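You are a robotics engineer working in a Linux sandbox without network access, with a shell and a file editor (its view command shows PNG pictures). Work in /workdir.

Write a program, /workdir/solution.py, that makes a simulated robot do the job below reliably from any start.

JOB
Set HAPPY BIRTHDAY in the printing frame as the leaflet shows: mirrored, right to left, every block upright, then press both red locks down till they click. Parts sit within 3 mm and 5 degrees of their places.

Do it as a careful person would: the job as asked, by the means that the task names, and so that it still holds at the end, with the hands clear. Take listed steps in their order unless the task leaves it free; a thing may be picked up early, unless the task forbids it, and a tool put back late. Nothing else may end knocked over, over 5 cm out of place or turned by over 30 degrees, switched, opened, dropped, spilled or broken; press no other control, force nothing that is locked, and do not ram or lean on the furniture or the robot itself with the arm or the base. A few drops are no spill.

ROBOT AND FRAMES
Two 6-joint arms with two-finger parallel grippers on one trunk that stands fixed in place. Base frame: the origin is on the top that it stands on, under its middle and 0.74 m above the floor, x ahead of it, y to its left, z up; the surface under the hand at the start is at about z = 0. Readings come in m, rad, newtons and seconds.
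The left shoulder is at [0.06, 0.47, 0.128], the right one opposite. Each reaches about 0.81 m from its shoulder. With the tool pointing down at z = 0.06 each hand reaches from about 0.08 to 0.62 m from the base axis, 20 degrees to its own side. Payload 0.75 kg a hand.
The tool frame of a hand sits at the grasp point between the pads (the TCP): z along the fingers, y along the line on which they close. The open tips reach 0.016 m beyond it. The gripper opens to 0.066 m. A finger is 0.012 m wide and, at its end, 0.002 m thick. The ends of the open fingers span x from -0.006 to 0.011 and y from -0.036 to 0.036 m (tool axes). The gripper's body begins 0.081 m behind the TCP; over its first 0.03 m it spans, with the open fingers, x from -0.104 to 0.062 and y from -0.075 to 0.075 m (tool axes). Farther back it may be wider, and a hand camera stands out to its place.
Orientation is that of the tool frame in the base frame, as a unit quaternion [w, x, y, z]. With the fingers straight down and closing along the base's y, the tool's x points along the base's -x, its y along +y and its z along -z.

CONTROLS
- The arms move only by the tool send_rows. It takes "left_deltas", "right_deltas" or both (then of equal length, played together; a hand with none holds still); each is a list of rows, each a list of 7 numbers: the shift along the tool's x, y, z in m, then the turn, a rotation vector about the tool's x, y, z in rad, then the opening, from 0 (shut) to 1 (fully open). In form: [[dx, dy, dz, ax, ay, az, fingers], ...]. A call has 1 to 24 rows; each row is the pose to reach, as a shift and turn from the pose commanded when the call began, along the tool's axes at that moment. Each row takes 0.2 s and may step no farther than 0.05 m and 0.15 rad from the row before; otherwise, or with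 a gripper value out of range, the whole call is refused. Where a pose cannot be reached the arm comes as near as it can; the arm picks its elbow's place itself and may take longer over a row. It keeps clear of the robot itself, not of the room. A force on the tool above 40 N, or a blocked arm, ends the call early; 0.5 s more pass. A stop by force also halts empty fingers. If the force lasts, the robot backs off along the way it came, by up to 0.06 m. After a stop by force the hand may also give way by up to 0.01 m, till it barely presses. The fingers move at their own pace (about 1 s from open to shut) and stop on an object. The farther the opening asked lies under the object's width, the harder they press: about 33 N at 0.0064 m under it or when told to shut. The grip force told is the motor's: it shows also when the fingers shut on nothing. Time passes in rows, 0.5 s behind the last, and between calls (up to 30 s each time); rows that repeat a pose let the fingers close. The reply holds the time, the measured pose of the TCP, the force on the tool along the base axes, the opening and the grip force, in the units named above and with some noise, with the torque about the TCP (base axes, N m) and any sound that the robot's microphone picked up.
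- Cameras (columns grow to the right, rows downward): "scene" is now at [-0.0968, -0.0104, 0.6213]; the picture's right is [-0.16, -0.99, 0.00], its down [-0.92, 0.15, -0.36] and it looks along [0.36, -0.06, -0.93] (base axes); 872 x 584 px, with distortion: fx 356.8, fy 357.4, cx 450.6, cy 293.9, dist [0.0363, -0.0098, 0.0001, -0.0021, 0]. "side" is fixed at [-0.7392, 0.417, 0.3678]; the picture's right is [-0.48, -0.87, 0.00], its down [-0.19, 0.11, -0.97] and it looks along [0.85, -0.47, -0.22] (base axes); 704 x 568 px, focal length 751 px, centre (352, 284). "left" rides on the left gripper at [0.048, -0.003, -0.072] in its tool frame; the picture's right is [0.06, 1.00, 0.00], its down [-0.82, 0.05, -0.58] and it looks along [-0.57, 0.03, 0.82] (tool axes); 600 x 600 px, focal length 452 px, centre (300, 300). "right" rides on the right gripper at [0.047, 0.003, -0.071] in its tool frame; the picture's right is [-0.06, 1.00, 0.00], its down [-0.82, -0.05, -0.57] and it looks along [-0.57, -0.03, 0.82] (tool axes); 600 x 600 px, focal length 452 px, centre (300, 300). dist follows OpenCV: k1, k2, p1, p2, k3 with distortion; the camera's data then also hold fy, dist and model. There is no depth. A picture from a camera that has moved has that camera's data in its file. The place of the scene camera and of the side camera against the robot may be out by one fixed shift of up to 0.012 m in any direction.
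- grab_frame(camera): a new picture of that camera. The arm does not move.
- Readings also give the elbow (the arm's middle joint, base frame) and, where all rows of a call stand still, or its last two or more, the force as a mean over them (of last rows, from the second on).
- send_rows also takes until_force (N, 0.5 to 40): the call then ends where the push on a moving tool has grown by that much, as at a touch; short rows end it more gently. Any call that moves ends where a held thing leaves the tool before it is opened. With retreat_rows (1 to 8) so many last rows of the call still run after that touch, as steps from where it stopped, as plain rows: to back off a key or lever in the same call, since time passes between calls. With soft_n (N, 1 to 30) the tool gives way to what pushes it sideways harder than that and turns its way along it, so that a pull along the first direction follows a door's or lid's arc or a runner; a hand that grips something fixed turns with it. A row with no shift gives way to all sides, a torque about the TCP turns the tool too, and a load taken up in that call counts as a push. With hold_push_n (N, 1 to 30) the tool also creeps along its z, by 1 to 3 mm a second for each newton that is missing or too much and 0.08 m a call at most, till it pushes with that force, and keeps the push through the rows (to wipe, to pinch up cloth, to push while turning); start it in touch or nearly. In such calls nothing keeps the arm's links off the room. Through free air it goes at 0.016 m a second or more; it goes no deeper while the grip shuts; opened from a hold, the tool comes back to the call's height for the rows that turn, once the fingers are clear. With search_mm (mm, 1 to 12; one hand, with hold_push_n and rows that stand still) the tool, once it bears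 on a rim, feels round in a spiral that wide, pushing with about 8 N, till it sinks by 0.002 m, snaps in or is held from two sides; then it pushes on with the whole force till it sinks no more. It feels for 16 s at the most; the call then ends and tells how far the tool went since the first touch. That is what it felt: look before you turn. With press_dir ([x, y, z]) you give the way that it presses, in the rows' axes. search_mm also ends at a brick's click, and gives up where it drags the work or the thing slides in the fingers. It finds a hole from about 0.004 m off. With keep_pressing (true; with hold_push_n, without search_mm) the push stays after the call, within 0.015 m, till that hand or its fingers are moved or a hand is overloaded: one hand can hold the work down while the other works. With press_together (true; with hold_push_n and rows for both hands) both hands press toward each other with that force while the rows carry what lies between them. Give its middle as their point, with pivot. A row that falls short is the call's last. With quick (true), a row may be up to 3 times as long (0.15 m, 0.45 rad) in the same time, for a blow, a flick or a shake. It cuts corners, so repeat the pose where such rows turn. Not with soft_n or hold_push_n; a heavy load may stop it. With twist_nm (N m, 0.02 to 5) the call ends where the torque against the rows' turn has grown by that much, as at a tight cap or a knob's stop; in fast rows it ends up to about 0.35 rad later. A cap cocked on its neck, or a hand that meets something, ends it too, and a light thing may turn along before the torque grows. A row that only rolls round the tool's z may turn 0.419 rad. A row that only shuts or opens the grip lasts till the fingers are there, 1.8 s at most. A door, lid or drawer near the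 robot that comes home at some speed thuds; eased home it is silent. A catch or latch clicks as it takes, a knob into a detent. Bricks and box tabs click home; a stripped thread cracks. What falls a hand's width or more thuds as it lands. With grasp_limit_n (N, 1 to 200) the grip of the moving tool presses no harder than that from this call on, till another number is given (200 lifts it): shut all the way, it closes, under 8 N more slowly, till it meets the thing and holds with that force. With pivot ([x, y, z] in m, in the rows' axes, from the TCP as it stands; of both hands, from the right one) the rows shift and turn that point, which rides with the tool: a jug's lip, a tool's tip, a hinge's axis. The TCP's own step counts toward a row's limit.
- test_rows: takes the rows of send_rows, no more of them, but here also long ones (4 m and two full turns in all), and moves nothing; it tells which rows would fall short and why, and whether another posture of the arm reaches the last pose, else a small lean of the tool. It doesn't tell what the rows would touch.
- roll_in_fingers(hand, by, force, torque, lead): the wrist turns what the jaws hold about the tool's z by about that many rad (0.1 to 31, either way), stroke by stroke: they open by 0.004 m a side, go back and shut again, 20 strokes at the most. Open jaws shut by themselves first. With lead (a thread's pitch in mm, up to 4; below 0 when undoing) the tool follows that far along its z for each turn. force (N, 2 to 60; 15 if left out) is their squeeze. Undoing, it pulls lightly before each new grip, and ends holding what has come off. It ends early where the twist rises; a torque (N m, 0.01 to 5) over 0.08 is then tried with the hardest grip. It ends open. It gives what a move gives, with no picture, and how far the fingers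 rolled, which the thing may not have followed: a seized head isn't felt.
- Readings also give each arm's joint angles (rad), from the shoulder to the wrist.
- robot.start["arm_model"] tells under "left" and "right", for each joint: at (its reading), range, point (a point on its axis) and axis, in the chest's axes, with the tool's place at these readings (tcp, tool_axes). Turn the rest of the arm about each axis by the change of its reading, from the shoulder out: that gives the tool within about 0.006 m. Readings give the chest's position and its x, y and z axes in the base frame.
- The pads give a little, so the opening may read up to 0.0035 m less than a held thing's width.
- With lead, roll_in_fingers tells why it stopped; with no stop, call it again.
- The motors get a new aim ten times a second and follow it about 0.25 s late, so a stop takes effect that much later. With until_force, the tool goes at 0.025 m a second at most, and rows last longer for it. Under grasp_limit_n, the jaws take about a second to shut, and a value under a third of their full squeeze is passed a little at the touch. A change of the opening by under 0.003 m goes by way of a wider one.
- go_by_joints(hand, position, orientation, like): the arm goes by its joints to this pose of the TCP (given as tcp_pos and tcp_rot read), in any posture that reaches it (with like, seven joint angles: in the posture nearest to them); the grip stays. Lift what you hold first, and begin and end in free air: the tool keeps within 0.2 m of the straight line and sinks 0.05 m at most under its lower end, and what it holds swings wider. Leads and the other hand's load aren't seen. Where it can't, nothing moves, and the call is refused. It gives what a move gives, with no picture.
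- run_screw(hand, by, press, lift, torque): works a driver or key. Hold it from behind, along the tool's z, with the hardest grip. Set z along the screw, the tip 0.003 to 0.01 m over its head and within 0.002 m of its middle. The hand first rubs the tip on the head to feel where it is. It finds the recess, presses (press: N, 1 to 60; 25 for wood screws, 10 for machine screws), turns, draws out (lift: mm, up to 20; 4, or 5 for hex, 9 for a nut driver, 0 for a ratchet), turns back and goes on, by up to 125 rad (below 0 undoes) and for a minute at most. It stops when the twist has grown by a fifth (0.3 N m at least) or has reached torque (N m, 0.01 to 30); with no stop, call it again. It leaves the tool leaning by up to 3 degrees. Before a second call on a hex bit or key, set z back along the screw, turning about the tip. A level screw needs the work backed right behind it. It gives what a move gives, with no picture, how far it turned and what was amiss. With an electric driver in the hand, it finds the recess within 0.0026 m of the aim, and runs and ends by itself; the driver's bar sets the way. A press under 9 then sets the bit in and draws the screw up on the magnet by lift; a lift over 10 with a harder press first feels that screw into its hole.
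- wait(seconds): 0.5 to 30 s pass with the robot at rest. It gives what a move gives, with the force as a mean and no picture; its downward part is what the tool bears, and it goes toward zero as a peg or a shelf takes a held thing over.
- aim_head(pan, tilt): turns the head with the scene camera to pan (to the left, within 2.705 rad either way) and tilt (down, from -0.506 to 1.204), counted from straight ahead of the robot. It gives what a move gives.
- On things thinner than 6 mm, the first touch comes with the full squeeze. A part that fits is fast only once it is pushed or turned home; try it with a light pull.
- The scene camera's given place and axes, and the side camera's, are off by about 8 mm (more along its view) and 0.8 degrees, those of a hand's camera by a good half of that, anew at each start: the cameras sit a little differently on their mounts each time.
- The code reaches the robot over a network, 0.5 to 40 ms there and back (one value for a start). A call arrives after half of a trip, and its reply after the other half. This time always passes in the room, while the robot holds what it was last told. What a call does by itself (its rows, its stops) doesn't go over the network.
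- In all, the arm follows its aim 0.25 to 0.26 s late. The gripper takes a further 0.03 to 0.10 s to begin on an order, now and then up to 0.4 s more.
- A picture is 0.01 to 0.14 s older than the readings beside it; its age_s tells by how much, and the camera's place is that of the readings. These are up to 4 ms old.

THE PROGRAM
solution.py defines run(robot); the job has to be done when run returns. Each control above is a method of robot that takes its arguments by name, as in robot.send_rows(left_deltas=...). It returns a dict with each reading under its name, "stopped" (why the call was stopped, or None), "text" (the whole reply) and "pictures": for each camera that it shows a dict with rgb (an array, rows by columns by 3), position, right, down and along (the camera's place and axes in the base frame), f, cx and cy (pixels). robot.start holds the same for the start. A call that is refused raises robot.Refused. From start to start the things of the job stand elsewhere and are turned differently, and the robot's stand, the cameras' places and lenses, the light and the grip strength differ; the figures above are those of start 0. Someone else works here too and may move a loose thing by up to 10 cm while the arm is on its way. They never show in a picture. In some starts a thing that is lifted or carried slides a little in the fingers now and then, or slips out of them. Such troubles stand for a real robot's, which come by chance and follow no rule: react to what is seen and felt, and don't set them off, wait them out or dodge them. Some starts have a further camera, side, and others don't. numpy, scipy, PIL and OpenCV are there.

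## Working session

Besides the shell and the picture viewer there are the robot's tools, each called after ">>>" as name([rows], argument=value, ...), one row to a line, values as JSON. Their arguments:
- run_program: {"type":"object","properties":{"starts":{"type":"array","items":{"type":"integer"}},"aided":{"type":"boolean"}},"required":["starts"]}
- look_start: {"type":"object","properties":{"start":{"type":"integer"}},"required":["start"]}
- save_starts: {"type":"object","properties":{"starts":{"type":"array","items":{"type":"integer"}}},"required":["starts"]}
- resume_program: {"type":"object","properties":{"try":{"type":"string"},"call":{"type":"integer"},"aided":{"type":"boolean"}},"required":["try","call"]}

Start 0 reads:
time: 0.0
left_tcp_pos: [0.3954, 0.4708, 0.2311]
left_tcp_rot: [-0.01, 0.001, 1.0, 0.0]
left_force: [-0.3, -0.1, -0.4]
left_moment: [-0.01, -0.02, 0.01]
left_gripper_width: 0.0661
left_grasp_force: 0.1
left_joint angles: [-0.002, -0.068, 0.0, 1.641, 0.0, 1.588, -0.005]
left_elbow: [0.0991, 0.4701, 0.4309]
right_tcp_pos: [0.3662, -0.4554, 0.238]
right_tcp_rot: [-0.009, 0.0, 1.0, -0.001]
right_force: [0.3, -0.3, -0.2]
right_moment: [-0.05, -0.01, 0.0]
right_gripper_width: 0.0661
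right_grasp_force: 0.0
right_joint angles: [0.049, -0.162, 0.0, 1.721, -0.002, 1.602, 0.047]
right_elbow: [0.0702, -0.47, 0.4339]
chest position: [-0.0, 0.0003, 0.1281]
chest axes: [[1.0, 0.0, 0.0], [0.0, 1.0, 0.0], [0.0, 0.0, 1.0]]
head pan, tilt: [-0.164, 1.201]
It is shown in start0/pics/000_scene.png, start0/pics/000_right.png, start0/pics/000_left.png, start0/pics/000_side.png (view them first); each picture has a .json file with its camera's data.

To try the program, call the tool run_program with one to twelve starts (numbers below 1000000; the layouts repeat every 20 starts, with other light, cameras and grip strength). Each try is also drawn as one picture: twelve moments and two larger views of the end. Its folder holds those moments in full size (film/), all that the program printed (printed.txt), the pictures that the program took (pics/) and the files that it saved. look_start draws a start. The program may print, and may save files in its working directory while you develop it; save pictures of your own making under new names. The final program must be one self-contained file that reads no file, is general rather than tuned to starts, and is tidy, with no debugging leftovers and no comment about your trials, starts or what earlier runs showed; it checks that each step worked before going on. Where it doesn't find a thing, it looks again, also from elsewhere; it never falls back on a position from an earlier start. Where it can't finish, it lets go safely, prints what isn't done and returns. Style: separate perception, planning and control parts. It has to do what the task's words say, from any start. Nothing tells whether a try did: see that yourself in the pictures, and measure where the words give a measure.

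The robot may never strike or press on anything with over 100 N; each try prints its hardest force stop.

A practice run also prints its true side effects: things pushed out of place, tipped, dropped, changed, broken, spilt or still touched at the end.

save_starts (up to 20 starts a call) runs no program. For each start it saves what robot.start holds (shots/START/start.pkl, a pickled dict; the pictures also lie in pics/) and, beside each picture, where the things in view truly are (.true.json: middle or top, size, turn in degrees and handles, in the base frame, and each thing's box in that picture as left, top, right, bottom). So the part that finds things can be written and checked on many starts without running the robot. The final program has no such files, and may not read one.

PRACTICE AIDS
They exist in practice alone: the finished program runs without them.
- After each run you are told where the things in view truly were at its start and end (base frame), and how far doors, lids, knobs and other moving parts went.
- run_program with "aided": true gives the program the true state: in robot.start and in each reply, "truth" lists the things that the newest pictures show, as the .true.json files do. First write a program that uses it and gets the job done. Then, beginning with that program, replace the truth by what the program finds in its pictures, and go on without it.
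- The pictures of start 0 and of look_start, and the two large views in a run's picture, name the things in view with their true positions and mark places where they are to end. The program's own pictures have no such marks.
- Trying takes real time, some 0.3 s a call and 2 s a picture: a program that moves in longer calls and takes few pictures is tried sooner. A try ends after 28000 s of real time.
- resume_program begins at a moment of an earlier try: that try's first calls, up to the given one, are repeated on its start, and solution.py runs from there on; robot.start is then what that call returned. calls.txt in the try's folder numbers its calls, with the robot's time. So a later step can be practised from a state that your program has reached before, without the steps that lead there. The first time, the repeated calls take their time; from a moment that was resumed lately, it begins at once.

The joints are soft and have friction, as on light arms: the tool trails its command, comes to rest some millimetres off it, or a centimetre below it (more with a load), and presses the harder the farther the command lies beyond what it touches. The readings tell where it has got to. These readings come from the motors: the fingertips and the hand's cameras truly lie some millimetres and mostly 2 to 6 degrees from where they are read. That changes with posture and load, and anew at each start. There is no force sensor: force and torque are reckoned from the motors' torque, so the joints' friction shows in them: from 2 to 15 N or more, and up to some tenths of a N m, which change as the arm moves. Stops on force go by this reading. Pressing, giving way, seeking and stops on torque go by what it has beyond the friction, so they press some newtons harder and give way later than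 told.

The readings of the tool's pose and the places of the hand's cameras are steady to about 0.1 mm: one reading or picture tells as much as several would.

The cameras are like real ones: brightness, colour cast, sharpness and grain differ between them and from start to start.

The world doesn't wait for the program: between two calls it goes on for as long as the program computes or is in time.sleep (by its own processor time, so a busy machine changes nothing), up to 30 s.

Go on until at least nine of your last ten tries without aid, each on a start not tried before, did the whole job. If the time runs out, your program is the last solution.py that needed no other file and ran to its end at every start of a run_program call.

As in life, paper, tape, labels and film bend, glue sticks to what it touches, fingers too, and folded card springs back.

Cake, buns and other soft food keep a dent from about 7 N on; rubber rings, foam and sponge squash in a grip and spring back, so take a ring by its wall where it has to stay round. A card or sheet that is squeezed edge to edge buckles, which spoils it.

```bash
cd /workdir; ls -laR . | head -50; nproc; free -g; python3 -c "import cv2, scipy, numpy; print(cv2.__version__, scipy.__version__, numpy.__version__)"; pip list 2>/dev/null
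```

```text
.:
total 16
drwxr-xr-x  4 agent agent 4096 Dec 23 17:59 .
drwxr-xr-x 22 root  root  4096 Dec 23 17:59 ..
drwxr-xr-x  2 agent agent 4096 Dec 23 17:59 pics
drwxr-xr-x  3 agent agent 4096 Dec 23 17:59 start0

./pics:
total 8
drwxr-xr-x 2 agent agent 4096 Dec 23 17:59 .
drwxr-xr-x 4 agent agent 4096 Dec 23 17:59 ..

./start0:
total 12
drwxr-xr-x 3 agent agent 4096 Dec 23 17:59 .
drwxr-xr-x 4 agent agent 4096 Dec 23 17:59 ..
drwxr-xr-x 2 agent agent 4096 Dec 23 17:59 pics

./start0/pics:
total 2104
drwxr-xr-x 2 agent agent   4096 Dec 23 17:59 .
drwxr-xr-x 3 agent agent   4096 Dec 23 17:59 ..
-rw-r--r-- 1 agent agent    198 Jan  1  1970 000_left.json
-rw-r--r-- 1 agent agent 348588 Jan  1  1970 000_left.png
-rw-r--r-- 1 agent agent    200 Jan  1  1970 000_right.json
-rw-r--r-- 1 agent agent 356719 Jan  1  1970 000_right.png
-rw-r--r-- 1 agent agent    279 Jan  1  1970 000_scene.json
-rw-r--r-- 1 agent agent 762355 Jan  1  1970 000_scene.png
-rw-r--r-- 1 agent agent    197 Jan  1  1970 000_side.json
-rw-r--r-- 1 agent agent 650862 Jan  1  1970 000_side.png
2
               total        used        free      shared  buff/cache   available
Mem:               3           0           3           0           0           3
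Swap:              0           0           0
4.12.0 1.16.1 2.3.5
```

View /workdir/start0/pics/000_scene.png

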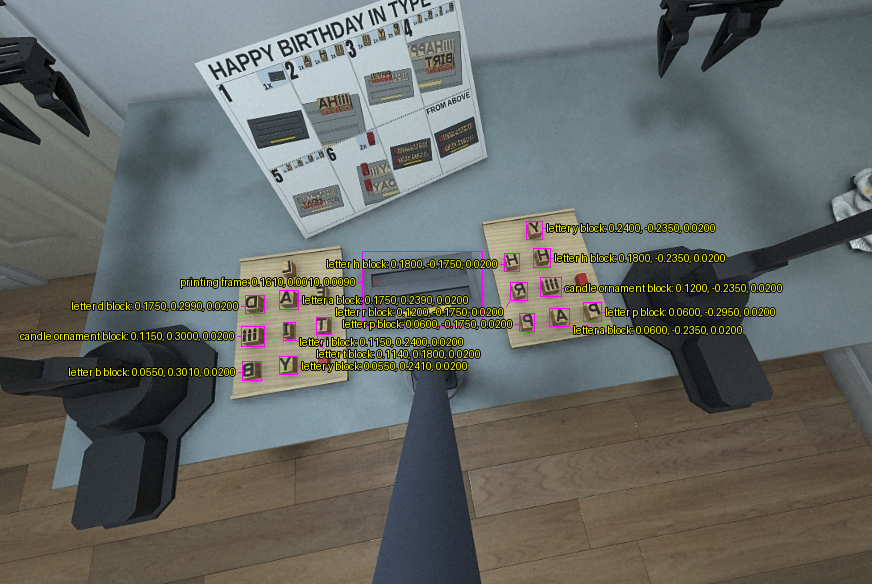

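View /workdir/start0/pics/000_right.png

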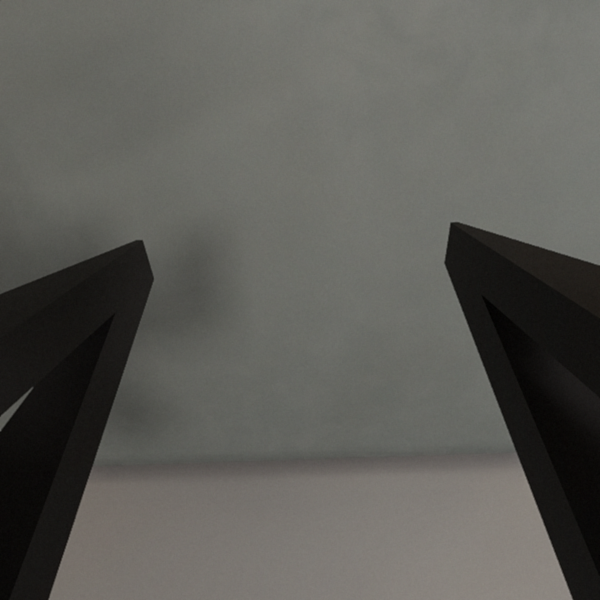

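View /workdir/start0/pics/000_left.png

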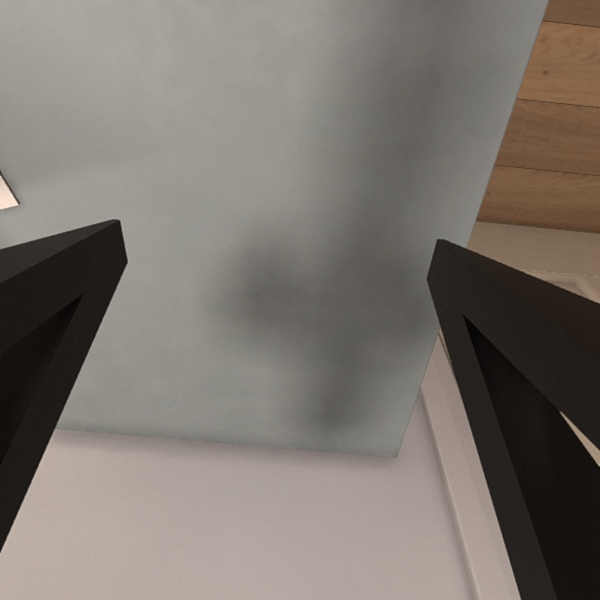

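View /workdir/start0/pics/000_side.png

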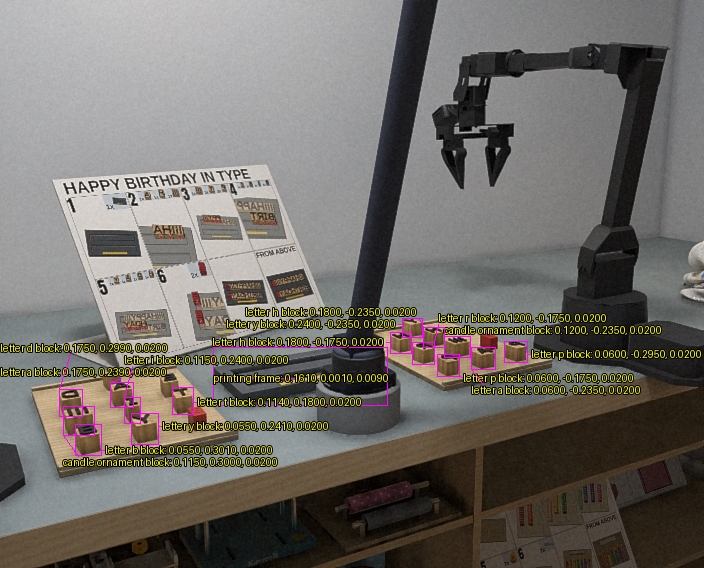

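>>> save_starts(starts=[0,1,2,3,4,5,6,7,8,9,10,11,12,13,14,15,16,17,18,19])

```text
shots/0: start.pkl, pics/000_scene.true.json, pics/000_right.true.json, pics/000_left.true.json, pics/000_side.true.json
shots/1: start.pkl, pics/000_scene.true.json, pics/000_right.true.json, pics/000_left.true.json, pics/000_side.true.json
shots/2: start.pkl, pics/000_scene.true.json, pics/000_right.true.json, pics/000_left.true.json, pics/000_side.true.json
shots/3: start.pkl, pics/000_scene.true.json, pics/000_right.true.json, pics/000_left.true.json, pics/000_side.true.json
shots/4: start.pkl, pics/000_scene.true.json, pics/000_right.true.json, pics/000_left.true.json, pics/000_side.true.json
shots/5: start.pkl, pics/000_scene.true.json, pics/000_right.true.json, pics/000_left.true.json, pics/000_side.true.json
shots/6: start.pkl, pics/000_scene.true.json, pics/000_right.true.json, pics/000_left.true.json, pics/000_side.true.json
shots/7: start.pkl, pics/000_scene.true.json, pics/000_right.true.json, pics/000_left.true.json, pics/000_side.true.json
shots/8: start.pkl, pics/000_scene.true.json, pics/000_right.true.json, pics/000_left.true.json, pics/000_side.true.json
shots/9: start.pkl, pics/000_scene.true.json, pics/000_right.true.json, pics/000_left.true.json, pics/000_side.true.json
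shots/10: start.pkl, pics/000_scene.true.json, pics/000_right.true.json, pics/000_left.true.json, pics/000_side.true.json
shots/11: start.pkl, pics/000_scene.true.json, pics/000_right.true.json, pics/000_left.true.json, pics/000_side.true.json
shots/12: start.pkl, pics/000_scene.true.json, pics/000_right.true.json, pics/000_left.true.json, pics/000_side.true.json
shots/13: start.pkl, pics/000_scene.true.json, pics/000_right.true.json, pics/000_left.true.json, pics/000_side.true.json
shots/14: start.pkl, pics/000_scene.true.json, pics/000_right.true.json, pics/000_left.true.json, pics/000_side.true.json
shots/15: start.pkl, pics/000_scene.true.json, pics/000_right.true.json, pics/000_left.true.json, pics/000_side.true.json
shots/16: start.pkl, pics/000_scene.true.json, pics/000_right.true.json, pics/000_left.true.json, pics/000_side.true.json
shots/17: start.pkl, pics/000_scene.true.json, pics/000_right.true.json, pics/000_left.true.json, pics/000_side.true.json
shots/18: start.pkl, pics/000_scene.true.json, pics/000_right.true.json, pics/000_left.true.json, pics/000_side.true.json
shots/19: start.pkl, pics/000_scene.true.json, pics/000_right.true.json, pics/000_left.true.json, pics/000_side.true.json
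```

```bash
cd /workdir; ls shots/0/pics; cat shots/0/pics/000_scene.true.json; echo; python3 -c "
import pickle
d=pickle.load(open('shots/0/start.pkl','rb'))
for k,v in d.items():
    if k=='pictures':
        for c,p in v.items(): print(c,{a:(b if a!='rgb' else b.shape) for a,b in p.items()})
    else: print(k,repr(v))
"
```

```text
000_left.json
000_left.png
000_left.true.json
000_right.json
000_right.png
000_right.true.json
000_scene.json
000_scene.png
000_scene.true.json
000_side.json
000_side.png
000_side.true.json
{"time_s": 0.0, "things": [{"name": "printing frame", "centre": [0.161, 0.001, 0.009], "size": [0.21, 0.116, 0.017], "yaw": -91.0, "tilt": 0, "foot_top_z": [0.0, 0.017], "box": [362, 251, 482, 326]}, {"name": "candle ornament block", "centre": [0.12, -0.235, 0.02], "size": [0.028, 0.025, 0.023], "yaw": -90.0, "tilt": 0, "foot_top_z": [0.008, 0.031], "box": [540, 277, 561, 296]}, {"name": "letter h block", "centre": [0.18, -0.175, 0.02], "size": [0.021, 0.025, 0.023], "yaw": -88.0, "tilt": 0, "foot_top_z": [0.008, 0.031], "box": [504, 253, 519, 271]}, {"name": "letter a block", "centre": [0.175, 0.239, 0.02], "size": [0.023, 0.025, 0.023], "yaw": -93.0, "tilt": 0, "foot_top_z": [0.008, 0.031], "box": [279, 290, 298, 309]}, {"name": "letter p block", "centre": [0.06, -0.175, 0.02], "size": [0.019, 0.025, 0.023], "yaw": -94.0, "tilt": 0, "foot_top_z": [0.008, 0.031], "box": [519, 313, 534, 331]}, {"name": "letter p block", "centre": [0.06, -0.295, 0.02], "size": [0.019, 0.025, 0.023], "yaw": -87.0, "tilt": 0, "foot_top_z": [0.008, 0.031], "box": [583, 302, 601, 321]}, {"name": "letter y block", "centre": [0.24, -0.235, 0.02], "size": [0.022, 0.025, 0.023], "yaw": -88.0, "tilt": 0, "foot_top_z": [0.008, 0.031], "box": [526, 221, 542, 239]}, {"name": "candle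 ornament block", "centre": [0.115, 0.3, 0.02], "size": [0.028, 0.025, 0.023], "yaw": -91.0, "tilt": 0, "foot_top_z": [0.008, 0.031], "box": [241, 326, 264, 346]}, {"name": "letter b block", "centre": [0.055, 0.301, 0.02], "size": [0.02, 0.025, 0.023], "yaw": -87.0, "tilt": 0, "foot_top_z": [0.008, 0.031], "box": [242, 361, 261, 380]}, {"name": "letter i block", "centre": [0.115, 0.24, 0.02], "size": [0.012, 0.025, 0.023], "yaw": -90.0, "tilt": 0, "foot_top_z": [0.008, 0.031], "box": [283, 322, 295, 340]}, {"name": "letter r block", "centre": [0.12, -0.175, 0.02], "size": [0.02, 0.025, 0.023], "yaw": -84.0, "tilt": 0, "foot_top_z": [0.008, 0.031], "box": [510, 282, 527, 300]}, {"name": "letter t block", "centre": [0.114, 0.18, 0.02], "size": [0.02, 0.025, 0.023], "yaw": -94.0, "tilt": 0, "foot_top_z": [0.008, 0.031], "box": [316, 317, 331, 334]}, {"name": "letter h block", "centre": [0.18, -0.235, 0.02], "size": [0.021, 0.025, 0.023], "yaw": -89.0, "tilt": 0, "foot_top_z": [0.008, 0.031], "box": [533, 248, 550, 267]}, {"name": "letter d block", "centre": [0.175, 0.299, 0.02], "size": [0.022, 0.025, 0.023], "yaw": -91.0, "tilt": 0, "foot_top_z": [0.008, 0.031], "box": [245, 295, 264, 313]}, {"name": "letter a block", "centre": [0.06, -0.235, 0.02], "size": [0.023, 0.025, 0.023], "yaw": -92.0, "tilt": 0, "foot_top_z": [0.008, 0.031], "box": [549, 308, 569, 326]}, {"name": "letter y block", "centre": [0.055, 0.241, 0.02], "size": [0.022, 0.025, 0.023], "yaw": -90.0, "tilt": 0, "foot_top_z": [0.008, 0.031], "box": [279, 356, 297, 374]}]}
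stopped None
text 'time: 0.0\nleft_tcp_pos: [0.3954, 0.4708, 0.2311]\nleft_tcp_rot: [-0.01, 0.001, 1.0, 0.0]\nleft_force: [-0.3, -0.1, -0.4]\nleft_moment: [-0.01, -0.02, 0.01]\nleft_gripper_width: 0.0661\nleft_grasp_force: 0.1\nleft_joint angles: [-0.002, -0.068, 0.0, 1.641, 0.0, 1.588, -0.005]\nleft_elbow: [0.0991, 0.4701, 0.4309]\nright_tcp_pos: [0.3662, -0.4554, 0.238]\nright_tcp_rot: [-0.009, 0.0, 1.0, -0.001]\nright_force: [0.3, -0.3, -0.2]\nright_moment: [-0.05, -0.01, 0.0]\nright_gripper_width: 0.0661\nright_grasp_force: 0.0\nright_joint angles: [0.049, -0.162, 0.0, 1.721, -0.002, 1.602, 0.047]\nright_elbow: [0.0702, -0.47, 0.4339]\nchest position: [-0.0, 0.0003, 0.1281]\nchest axes: [[1.0, 0.0, 0.0], [0.0, 1.0, 0.0], [0.0, 0.0, 1.0]]\nhead pan, tilt: [-0.164, 1.201]'
time 0.0
left_tcp_pos [0.3954, 0.4708, 0.2311]
left_tcp_rot [-0.01, 0.001, 1.0, 0.0]
left_force [-0.3, -0.1, -0.4]
left_moment [-0.01, -0.02, 0.01]
left_gripper_width 0.0661
left_grasp_force 0.1
left_joint angles [-0.002, -0.068, 0.0, 1.641, 0.0, 1.588, -0.005]
left_elbow [0.0991, 0.4701, 0.4309]
right_tcp_pos [0.3662, -0.4554, 0.238]
right_tcp_rot [-0.009, 0.0, 1.0, -0.001]
right_force [0.3, -0.3, -0.2]
right_moment [-0.05, -0.01, 0.0]
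right_gripper_width 0.0661
right_grasp_force 0.0
right_joint angles [0.049, -0.162, 0.0, 1.721, -0.002, 1.602, 0.047]
right_elbow [0.0702, -0.47, 0.4339]
chest position [-0.0, 0.0003, 0.1281]
chest axes [[1.0, 0.0, 0.0], [0.0, 1.0, 0.0], [0.0, 0.0, 1.0]]
head pan, tilt [-0.164, 1.201]
scene {'position': array([-0.0968, -0.0104,  0.6213]), 'right': array([-0.1636, -0.9865,  0.    ]), 'down': array([-0.9195,  0.1525, -0.3624]), 'along': array([ 0.3575, -0.0593, -0.932 ]), 'f': 356.8, 'cx': 450.6, 'cy': 293.9, 'fy': 357.4, 'dist': array([ 0.0363, -0.0098,  0.0001, -0.0021,  0.    ]), 'model': 'radial', 'age_s': 0.052, 'rgb': (584, 872, 3)}
right {'position': array([ 0.3194, -0.452 ,  0.3102]), 'right': array([ 0.0601,  0.9981, -0.0048]), 'down': array([ 0.8276, -0.0471,  0.5594]), 'along': array([ 0.5582, -0.0377, -0.8289]), 'f': 451.5, 'cx': 300.0, 'cy': 300.0, 'age_s': 0.045, 'rgb': (600, 600, 3)}
left {'position': array([0.3497, 0.4676, 0.3028]), 'right': array([-5.750e-02,  9.983e-01,  4.000e-04]), 'down': array([0.8282, 0.0475, 0.5585]), 'along': array([ 0.5575,  0.0324, -0.8296]), 'f': 451.5, 'cx': 300.0, 'cy': 300.0, 'age_s': 0.024, 'rgb': (600, 600, 3)}
side {'position': array([-0.7392,  0.417 ,  0.3678]), 'right': array([-0.4843, -0.8749,  0.    ]), 'down': array([-0.1943,  0.1076, -0.975 ]), 'along': array([ 0.853 , -0.4723, -0.2221]), 'f': 751.4, 'cx': 352.0, 'cy': 284.0, 'age_s': 0.023, 'rgb': (568, 704, 3)}
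arm_model {'left': {'at': [-0.00209, -0.06737, 0.0, 1.64009, -0.00052, 1.5886, -0.00506], 'range': [[-3.05433, 3.05433], [-1.81514, 1.22173], [0.0, 0.0], [0.03491, 3.10669], [-3.05433, 3.05433], [-1.8326, 2.19911], [-3.05433, 3.05433]], 'point': [[0.06, 0.47, -0.048], [0.06, 0.47, 0.0], [0.06, 0.47, 0.0], [0.0992, 0.4701, 0.3034], [0.2992, 0.4705, 0.303], [0.3992, 0.4707, 0.3028], [0.3971, 0.4707, 0.1981]], 'axis': [[0.0, 0.0, -1.0], [-0.002, 1.0, 0.0], [0.0, 0.0, 0.0], [-0.002, 1.0, 0.0], [-1.0, -0.002, 0.0018], [-0.002, 1.0, 0.0006], [0.0197, -0.0005, 0.9998]], 'slides': [False, False, False, False, False, False, False], 'tcp': [0.3954, 0.4708, 0.1031], 'tool_axes': [[-0.9998, 0.0023, 0.0189], [0.0023, 1.0, 0.0005], [-0.0189, 0.0005, -0.9998]]}, 'right': {'at': [0.04852, -0.16284, 0.0, 1.72037, -0.0014, 1.60291, 0.04712], 'range': [[-3.05433, 3.05433], [-1.81514, 1.22173], [0.0, 0.0], [0.03491, 3.10669], [-3.05433, 3.05433], [-1.8326, 2.19911], [-3.05433, 3.05433]], 'point': [[0.06, -0.47, -0.048], [0.06, -0.47, 0.0], [0.06, -0.47, 0.0], [0.0701, -0.4695, 0.3057], [0.2699, -0.4598, 0.3083], [0.3698, -0.455, 0.3097], [0.3678, -0.4552, 0.2049]], 'axis': [[0.0, 0.0, 1.0], [-0.0485, 0.9988, 0.0], [0.0, 0.0, 0.0], [-0.0485, 0.9988, 0.0], [0.9987, 0.0485, 0.0131], [-0.0484, 0.9988, -0.0014], [-0.0189, -0.0024, -0.9998]], 'slides': [False, False, False, False, False, False, False], 'tcp': [0.3661, -0.4554, 0.11], 'tool_axes': [[-0.9998, -0.0004, 0.0181], [-0.0005, 1.0, -0.0023], [-0.0181, -0.0024, -0.9998]]}}
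```

View /workdir/shots/0/pics/000_scene.png

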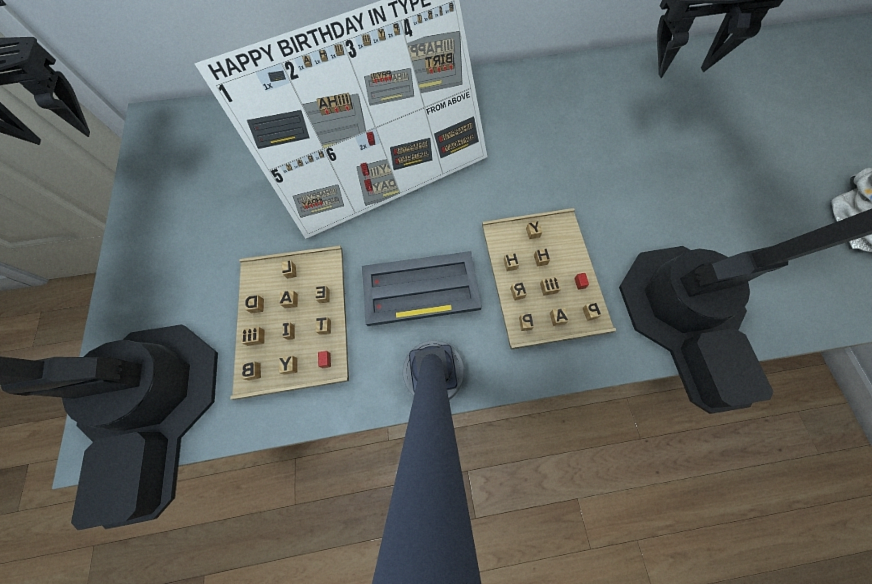

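```bash
cd /workdir; mkdir -p v; python3 -c "
import cv2, numpy as np
for k in range(0,20,4):
    ims=[cv2.imread(f'shots/{i}/pics/000_scene.png') for i in range(k,k+4)]
    print([im.shape for im in ims])
    ims=[cv2.resize(im,(872,584)) for im in ims]
    cv2.imwrite(f'v/m{k}.png',np.vstack([np.hstack(ims[:2]),np.hstack(ims[2:])]))
im=cv2.imread('shots/0/pics/000_scene.png')
cv2.imwrite('v/z.png',cv2.resize(im[0:400,190:630],None,fx=3,fy=3,interpolation=cv2.INTER_CUBIC))
"
python3 -c "
import json
for i in range(20):
    t=json.load(open(f'/workdir/shots/{i}/pics/000_scene.true.json'))['things']
    print(i,len(t),[ (x['centre'],x['yaw'],x['size']) for x in t if 'frame' in x['name']], ''.join((x['name'].split()[1] if 'letter' in x['name'] else '*')+('<' if x['centre'][1]>0 else '>') for x in t if 'block' in x['name']), [x['name'] for x in t if 'block' not in x['name']])
"
```

```text
[(584, 872, 3), (584, 872, 3), (584, 872, 3), (584, 872, 3)]
[(584, 872, 3), (584, 872, 3), (584, 872, 3), (584, 872, 3)]
[(584, 872, 3), (584, 872, 3), (584, 872, 3), (584, 872, 3)]
[(584, 872, 3), (584, 872, 3), (584, 872, 3), (584, 872, 3)]
[(584, 872, 3), (584, 872, 3), (584, 872, 3), (584, 872, 3)]
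0 16 [([0.161, 0.001, 0.009], -91.0, [0.21, 0.116, 0.017])] *>h>a<p>p>y>*<b<i<r>t<h>d<a>y< ['printing frame']
1 16 [([0.156, -0.012, 0.009], -91.0, [0.21, 0.116, 0.017])] *>h>a<p>p>y>*<b<i<r>t<h>d<a>y< ['printing frame']
2 16 [([0.168, 0.015, 0.009], -91.0, [0.21, 0.116, 0.017])] *>h>a<p>p>y>*<b<i<r>t<h>d<a>y< ['printing frame']
3 16 [([0.156, 0.001, 0.009], -97.0, [0.21, 0.116, 0.017])] *>h>a<p>p>y>*<b<i<r>t<h>d<a>y< ['printing frame']
4 16 [([0.171, -0.009, 0.009], -81.0, [0.21, 0.116, 0.017])] *>h>a<p>p>y>*<b<i<r>t<h>d<a>y< ['printing frame']
5 16 [([0.147, 0.011, 0.009], -89.0, [0.21, 0.116, 0.017])] *>h>a<p>p>y>*<b<i<r>t<h>d<a>y< ['printing frame']
6 16 [([0.145, 0.014, 0.009], -92.0, [0.21, 0.116, 0.017])] *>h>a<p>p>y>*<b<i<r>t<h>d<a>y< ['printing frame']
7 16 [([0.178, -0.006, 0.009], -89.0, [0.21, 0.116, 0.017])] *>h>a<p>p>y>*<b<i<r>t<h>d<a>y< ['printing frame']
8 16 [([0.151, -0.004, 0.009], -86.0, [0.21, 0.116, 0.017])] *>h>a<p>p>y>*<b<i<r>t<h>d<a>y< ['printing frame']
9 16 [([0.156, 0.017, 0.009], -88.0, [0.21, 0.116, 0.017])] *>h>a<p>p>y>*<b<i<r>t<h>d<a>y< ['printing frame']
10 16 [([0.175, 0.001, 0.009], -81.0, [0.21, 0.116, 0.017])] *>h>a<p>p>y>*<b<i<r>t<h>d<a>y< ['printing frame']
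11 16 [([0.151, 0.0, 0.009], -104.0, [0.21, 0.116, 0.017])] *>h>a<p>p>y>*<b<i<r>t<h>d<a>y< ['printing frame']
12 16 [([0.163, -0.006, 0.009], -86.0, [0.21, 0.116, 0.017])] *>h>a<p>p>y>*<b<i<r>t<h>d<a>y< ['printing frame']
13 16 [([0.173, 0.004, 0.009], -77.0, [0.21, 0.116, 0.017])] *>h>a<p>p>y>*<b<i<r>t<h>d<a>y< ['printing frame']
14 16 [([0.172, 0.003, 0.009], -93.0, [0.21, 0.116, 0.017])] *>h>a<p>p>y>*<b<i<r>t<h>d<a>y< ['printing frame']
15 16 [([0.185, 0.013, 0.009], -94.0, [0.21, 0.116, 0.017])] *>h>a<p>p>y>*<b<i<r>t<h>d<a>y< ['printing frame']
16 16 [([0.153, 0.003, 0.009], -97.0, [0.21, 0.116, 0.017])] *>h>a<p>p>y>*<b<i<r>t<h>d<a>y< ['printing frame']
17 16 [([0.151, -0.017, 0.009], -90.0, [0.21, 0.116, 0.017])] *>h>a<p>p>y>*<b<i<r>t<h>d<a>y< ['printing frame']
18 16 [([0.161, -0.003, 0.009], -108.0, [0.21, 0.116, 0.017])] *>h>a<p>p>y>*<b<i<r>t<h>d<a>y< ['printing frame']
19 16 [([0.15, 0.0, 0.009], -84.0, [0.21, 0.116, 0.017])] *>h>a<p>p>y>*<b<i<r>t<h>d<a>y< ['printing frame']
```

View /workdir/v/z.png

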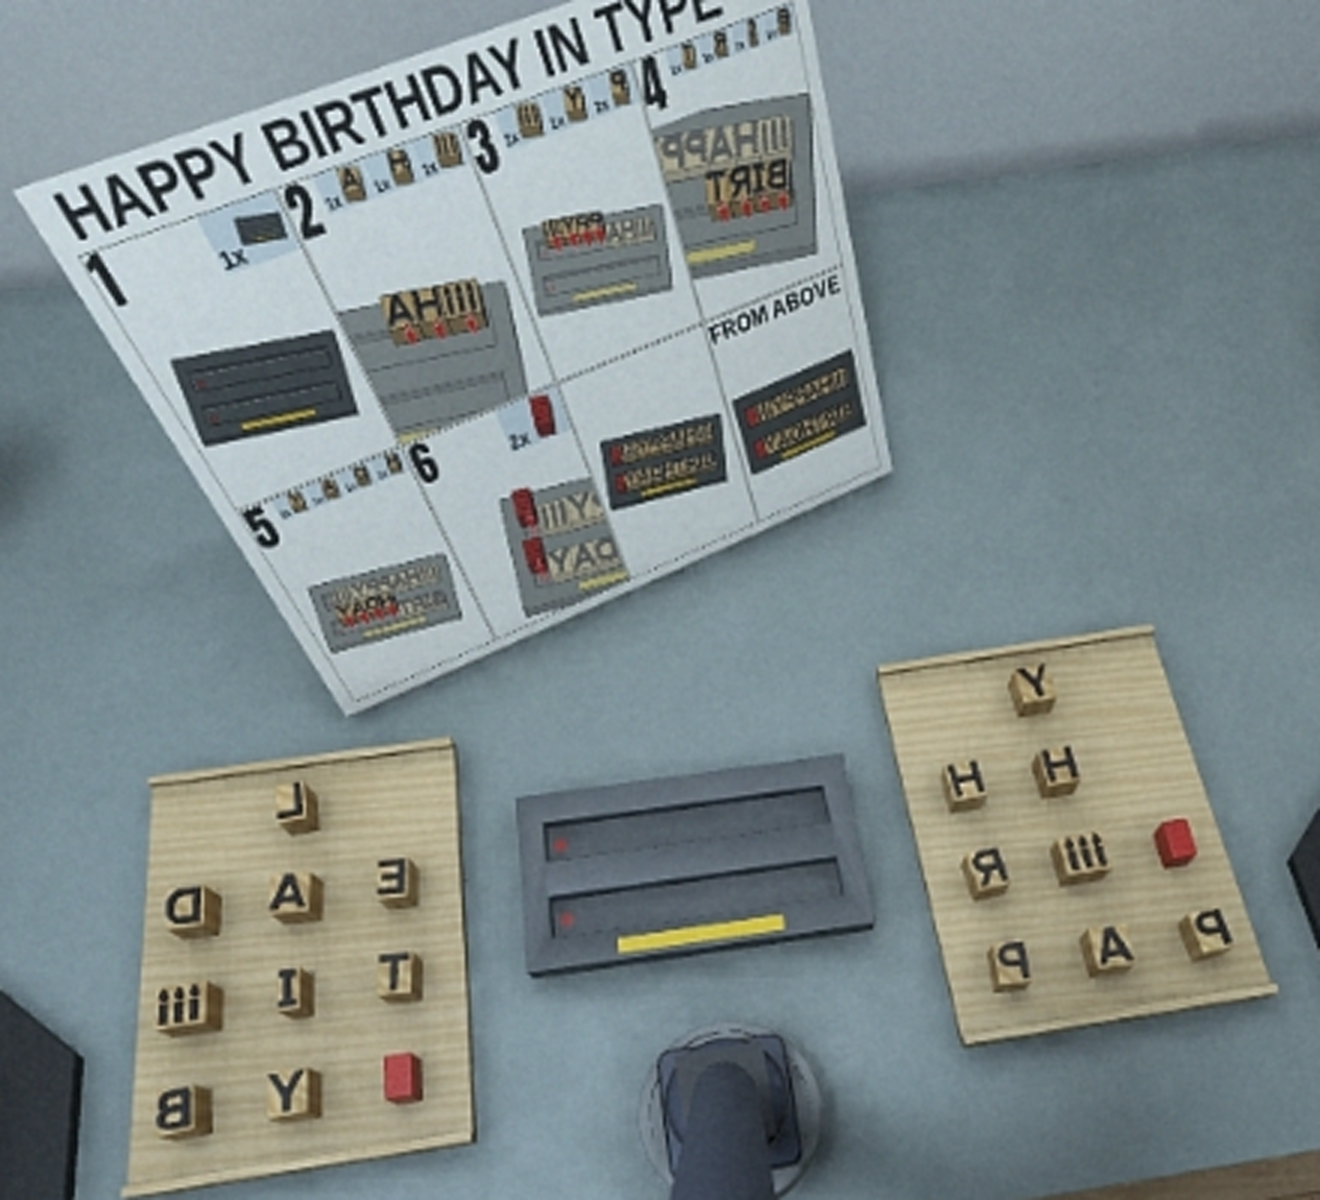

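View /workdir/v/m0.png

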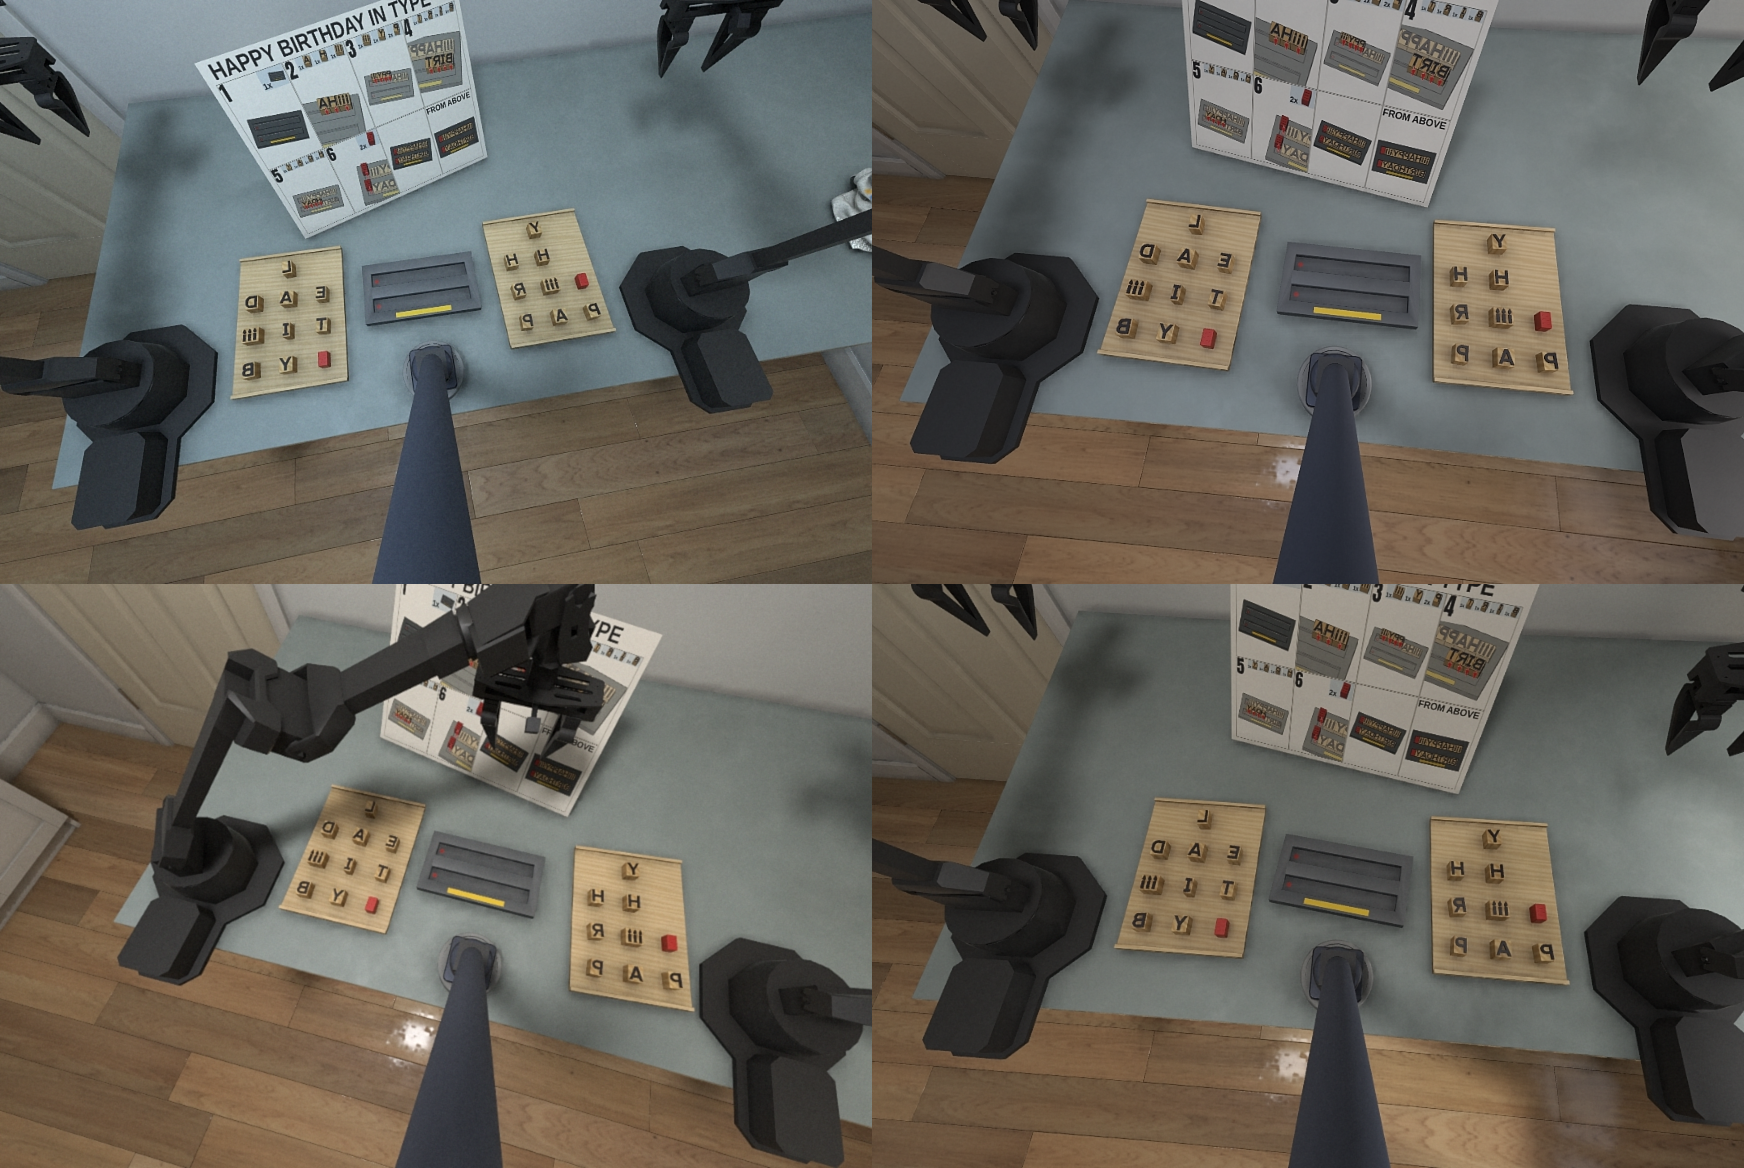

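```bash
cd /workdir; python3 -c "
import cv2, numpy as np
ims=[cv2.resize(cv2.imread(f'shots/{i}/pics/000_scene.png'),(436,292),interpolation=cv2.INTER_AREA) for i in range(4,20)]
cv2.imwrite('v/mm.png',np.vstack([np.hstack(ims[k:k+4]) for k in range(0,16,4)]))
"
python3 -c "
import json,pickle,numpy as np
np.set_printoptions(precision=3,suppress=True,linewidth=200)
for i in range(20):
    t=json.load(open(f'/workdir/shots/{i}/pics/000_scene.true.json'))['things']
    d=pickle.load(open(f'/workdir/shots/{i}/start.pkl','rb'))
    s=d['pictures']['scene']
    print(i,d['left_tcp_pos'],d['right_tcp_pos'],d['left_tcp_rot'],d['right_tcp_rot'],d['head pan, tilt'],s['position'],s['f'],d['pictures']['left']['f'],d['chest position'])
    print('   ',[(x['centre'][:2],x['yaw']) for x in t if x['name'] in ('letter b block','letter d block','letter t block','letter r block','letter p block')])
"
```

```text
0 [0.3954, 0.4708, 0.2311] [0.3662, -0.4554, 0.238] [-0.01, 0.001, 1.0, 0.0] [-0.009, 0.0, 1.0, -0.001] [-0.164, 1.201] [-0.097 -0.01   0.621] 356.8 451.5 [-0.0, 0.0003, 0.1281]
    [([0.06, -0.175], -94.0), ([0.06, -0.295], -87.0), ([0.055, 0.301], -87.0), ([0.12, -0.175], -84.0), ([0.114, 0.18], -94.0), ([0.175, 0.299], -91.0)]
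1 [0.3947, 0.4685, 0.2023] [0.2867, -0.3052, 0.3046] [-0.01, 0.0, 1.0, 0.001] [-0.007, -0.002, 1.0, -0.005] [0.087, 1.201] [-0.096  0.005  0.621] 423.5 451.5 [-0.0001, 0.0001, 0.1277]
    [([0.06, -0.175], -94.0), ([0.06, -0.295], -87.0), ([0.055, 0.306], -88.0), ([0.12, -0.175], -84.0), ([0.11, 0.183], -96.0), ([0.175, 0.301], -92.0)]
2 [0.2874, -0.0007, 0.21] [0.3161, -0.4342, 0.3001] [-0.005, 0.004, 1.0, 0.011] [-0.009, 0.0, 1.0, -0.001] [0.25, 1.201] [-0.098  0.016  0.621] 369.8 451.5 [-0.0001, -0.0001, 0.1281]
    [([0.048, -0.196], -89.0), ([0.059, -0.316], -81.0), ([0.058, 0.304], -86.0), ([0.108, -0.191], -79.0), ([0.119, 0.185], -93.0), ([0.178, 0.305], -90.0)]
3 [0.3948, 0.4714, 0.2298] [0.2621, -0.3942, 0.2373] [-0.01, 0.001, 1.0, 0.0] [-0.008, -0.002, 1.0, -0.003] [0.091, 1.182] [-0.094  0.006  0.622] 414.8 451.5 [-0.0001, 0.0, 0.1279]
    [([0.06, -0.175], -94.0), ([0.06, -0.295], -87.0), ([0.06, 0.295], -86.0), ([0.12, -0.175], -84.0), ([0.12, 0.175], -94.0), ([0.18, 0.295], -90.0)]
4 [0.395, 0.4695, 0.2489] [0.2589, -0.3982, 0.2573] [-0.011, -0.001, 1.0, 0.001] [-0.007, 0.0, 1.0, -0.003] [-0.195, 1.129] [-0.091 -0.014  0.626] 373.6 451.5 [-0.0002, 0.0001, 0.1279]
    [([0.06, -0.175], -94.0), ([0.06, -0.295], -87.0), ([0.059, 0.29], -84.0), ([0.12, -0.175], -84.0), ([0.123, 0.172], -91.0), ([0.179, 0.295], -88.0)]
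5 [0.3964, 0.4716, 0.2835] [0.3278, -0.4967, 0.2899] [-0.01, 0.0, 1.0, -0.001] [-0.008, 0.0, 1.0, 0.0] [0.183, 1.052] [-0.084  0.014  0.632] 361.4 451.5 [0.0001, -0.0, 0.1279]
    [([0.063, -0.18], -94.0), ([0.063, -0.3], -86.0), ([0.06, 0.295], -86.0), ([0.123, -0.18], -84.0), ([0.12, 0.175], -94.0), ([0.18, 0.295], -90.0)]
6 [0.2872, 0.0016, 0.2094] [0.3106, -0.3535, 0.2584] [-0.006, 0.004, 1.0, 0.01] [-0.008, -0.002, 1.0, -0.004] [0.044, 1.201] [-0.096  0.003  0.621] 447.7 451.5 [0.0001, 0.0001, 0.1279]
    [([0.06, -0.175], -94.0), ([0.06, -0.295], -87.0), ([0.061, 0.3], -87.0), ([0.12, -0.175], -84.0), ([0.118, 0.179], -95.0), ([0.181, 0.298], -91.0)]
7 [0.3947, 0.4712, 0.2024] [0.3038, -0.4616, 0.3402] [-0.009, 0.001, 1.0, 0.0] [-0.008, 0.003, 1.0, 0.0] [-0.051, 1.082] [-0.085 -0.004  0.629] 350.0 451.5 [-0.0001, 0.0001, 0.128]
    [([0.057, -0.186], -92.0), ([0.062, -0.306], -84.0), ([0.061, 0.311], -87.0), ([0.117, -0.183], -82.0), ([0.119, 0.19], -94.0), ([0.181, 0.31], -91.0)]
8 [0.3945, 0.4704, 0.2023] [0.31, -0.4226, 0.3171] [-0.01, 0.003, 1.0, 0.001] [-0.009, 0.001, 1.0, -0.002] [-0.176, 1.201] [-0.097 -0.011  0.621] 419.4 451.5 [0.0001, -0.0002, 0.1279]
    [([0.061, -0.183], -93.0), ([0.063, -0.303], -86.0), ([0.055, 0.29], -89.0), ([0.121, -0.182], -83.0), ([0.11, 0.168], -96.0), ([0.175, 0.286], -93.0)]
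9 [0.3963, 0.4702, 0.2909] [0.3389, -0.3788, 0.2982] [-0.01, 0.002, 1.0, 0.001] [-0.009, -0.001, 1.0, -0.005] [-0.171, 1.201] [-0.097 -0.011  0.621] 453.8 451.5 [0.0, -0.0002, 0.1281]
    [([0.026, -0.2], -79.0), ([0.058, -0.316], -71.0), ([0.06, 0.295], -86.0), ([0.084, -0.184], -69.0), ([0.12, 0.175], -94.0), ([0.18, 0.295], -90.0)]
10 [0.3959, 0.4699, 0.2662] [0.3288, -0.3697, 0.2732] [-0.01, 0.004, 1.0, 0.001] [-0.008, -0.003, 1.0, -0.004] [-0.094, 1.201] [-0.096 -0.006  0.621] 451.0 451.5 [-0.0, -0.0002, 0.128]
    [([0.064, -0.17], -95.0), ([0.062, -0.29], -88.0), ([0.058, 0.285], -85.0), ([0.124, -0.171], -85.0), ([0.12, 0.166], -92.0), ([0.178, 0.288], -89.0)]
11 [0.3942, 0.4703, 0.2021] [0.3619, -0.45, 0.3223] [-0.01, -0.002, 1.0, 0.001] [-0.009, 0.0, 1.0, -0.001] [-0.028, 1.201] [-0.096 -0.002  0.621] 381.6 451.5 [-0.0, -0.0001, 0.128]
    [([0.06, -0.175], -94.0), ([0.06, -0.295], -87.0), ([0.06, 0.305], -89.0), ([0.12, -0.175], -84.0), ([0.113, 0.182], -97.0), ([0.18, 0.299], -93.0)]
12 [0.3961, 0.4718, 0.275] [0.3548, -0.4695, 0.2823] [-0.01, 0.0, 1.0, 0.0] [-0.01, -0.005, 1.0, -0.001] [0.229, 1.201] [-0.098  0.015  0.621] 449.0 451.5 [0.0, 0.0001, 0.1281]
    [([0.06, -0.175], -94.0), ([0.06, -0.295], -87.0), ([0.061, 0.325], -93.0), ([0.12, -0.175], -84.0), ([0.106, 0.198], -101.0), ([0.181, 0.31], -97.0)]
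13 [0.3948, 0.4713, 0.2023] [0.2976, -0.2949, 0.3086] [-0.009, 0.001, 1.0, -0.001] [-0.007, -0.001, 1.0, -0.006] [0.147, 1.201] [-0.097  0.009  0.621] 335.8 451.5 [-0.0002, -0.0001, 0.1279]
    [([0.06, -0.175], -94.0), ([0.06, -0.295], -87.0), ([0.057, 0.315], -90.0), ([0.12, -0.175], -84.0), ([0.108, 0.191], -97.0), ([0.176, 0.307], -94.0)]
14 [0.2873, 0.0033, 0.2099] [0.3877, -0.4289, 0.245] [-0.005, 0.004, 1.0, 0.01] [-0.008, -0.001, 1.0, -0.002] [-0.101, 1.201] [-0.096 -0.006  0.621] 350.5 451.5 [-0.0002, 0.0001, 0.1278]
    [([0.056, -0.18], -90.0), ([0.065, -0.299], -82.0), ([0.057, 0.314], -89.0), ([0.116, -0.175], -80.0), ([0.112, 0.192], -96.0), ([0.177, 0.309], -93.0)]
15 [0.3954, 0.4688, 0.2499] [0.3668, -0.3402, 0.257] [-0.009, 0.005, 1.0, 0.001] [-0.01, -0.001, 1.0, -0.004] [0.003, 1.201] [-0.096  0.     0.621] 402.2 451.5 [0.0, 0.0001, 0.1281]
    [([0.062, -0.17], -93.0), ([0.065, -0.29], -85.0), ([0.062, 0.311], -87.0), ([0.122, -0.168], -83.0), ([0.12, 0.19], -95.0), ([0.182, 0.309], -91.0)]
16 [0.3942, 0.4713, 0.2018] [0.3412, -0.402, 0.3212] [-0.01, 0.0, 1.0, 0.0] [-0.009, -0.001, 1.0, -0.003] [-0.11, 1.201] [-0.096 -0.007  0.621] 334.0 451.5 [-0.0001, 0.0001, 0.1281]
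    [([0.06, -0.175], -94.0), ([0.06, -0.295], -87.0), ([0.056, 0.312], -90.0), ([0.12, -0.175], -84.0), ([0.109, 0.188], -97.0), ([0.176, 0.304], -94.0)]
17 [0.3955, 0.4714, 0.2496] [0.2751, -0.3676, 0.257] [-0.01, 0.0, 1.0, 0.0] [-0.007, -0.002, 1.0, -0.004] [-0.126, 1.08] [-0.086 -0.009  0.629] 431.0 451.5 [-0.0001, 0.0, 0.1279]
    [([0.06, -0.175], -94.0), ([0.06, -0.295], -87.0), ([0.056, 0.277], -84.0), ([0.12, -0.175], -84.0), ([0.121, 0.16], -91.0), ([0.176, 0.282], -88.0)]
18 [0.3962, 0.4715, 0.2846] [0.2811, -0.311, 0.2918] [-0.011, -0.001, 1.0, 0.0] [-0.007, -0.001, 1.0, -0.005] [-0.192, 1.201] [-0.097 -0.012  0.621] 420.7 451.5 [0.0, -0.0, 0.1282]
    [([0.064, -0.175], -94.0), ([0.065, -0.295], -86.0), ([0.064, 0.301], -87.0), ([0.124, -0.175], -84.0), ([0.124, 0.181], -94.0), ([0.184, 0.3], -91.0)]
19 [0.2877, -0.0049, 0.2102] [0.2807, -0.3107, 0.3342] [-0.005, 0.004, 1.0, 0.01] [-0.008, -0.001, 1.0, -0.005] [0.112, 1.133] [-0.09   0.008  0.626] 410.3 451.5 [0.0001, -0.0001, 0.128]
    [([0.06, -0.175], -94.0), ([0.06, -0.295], -87.0), ([0.059, 0.287], -87.0), ([0.12, -0.175], -84.0), ([0.116, 0.165], -95.0), ([0.179, 0.284], -91.0)]
```

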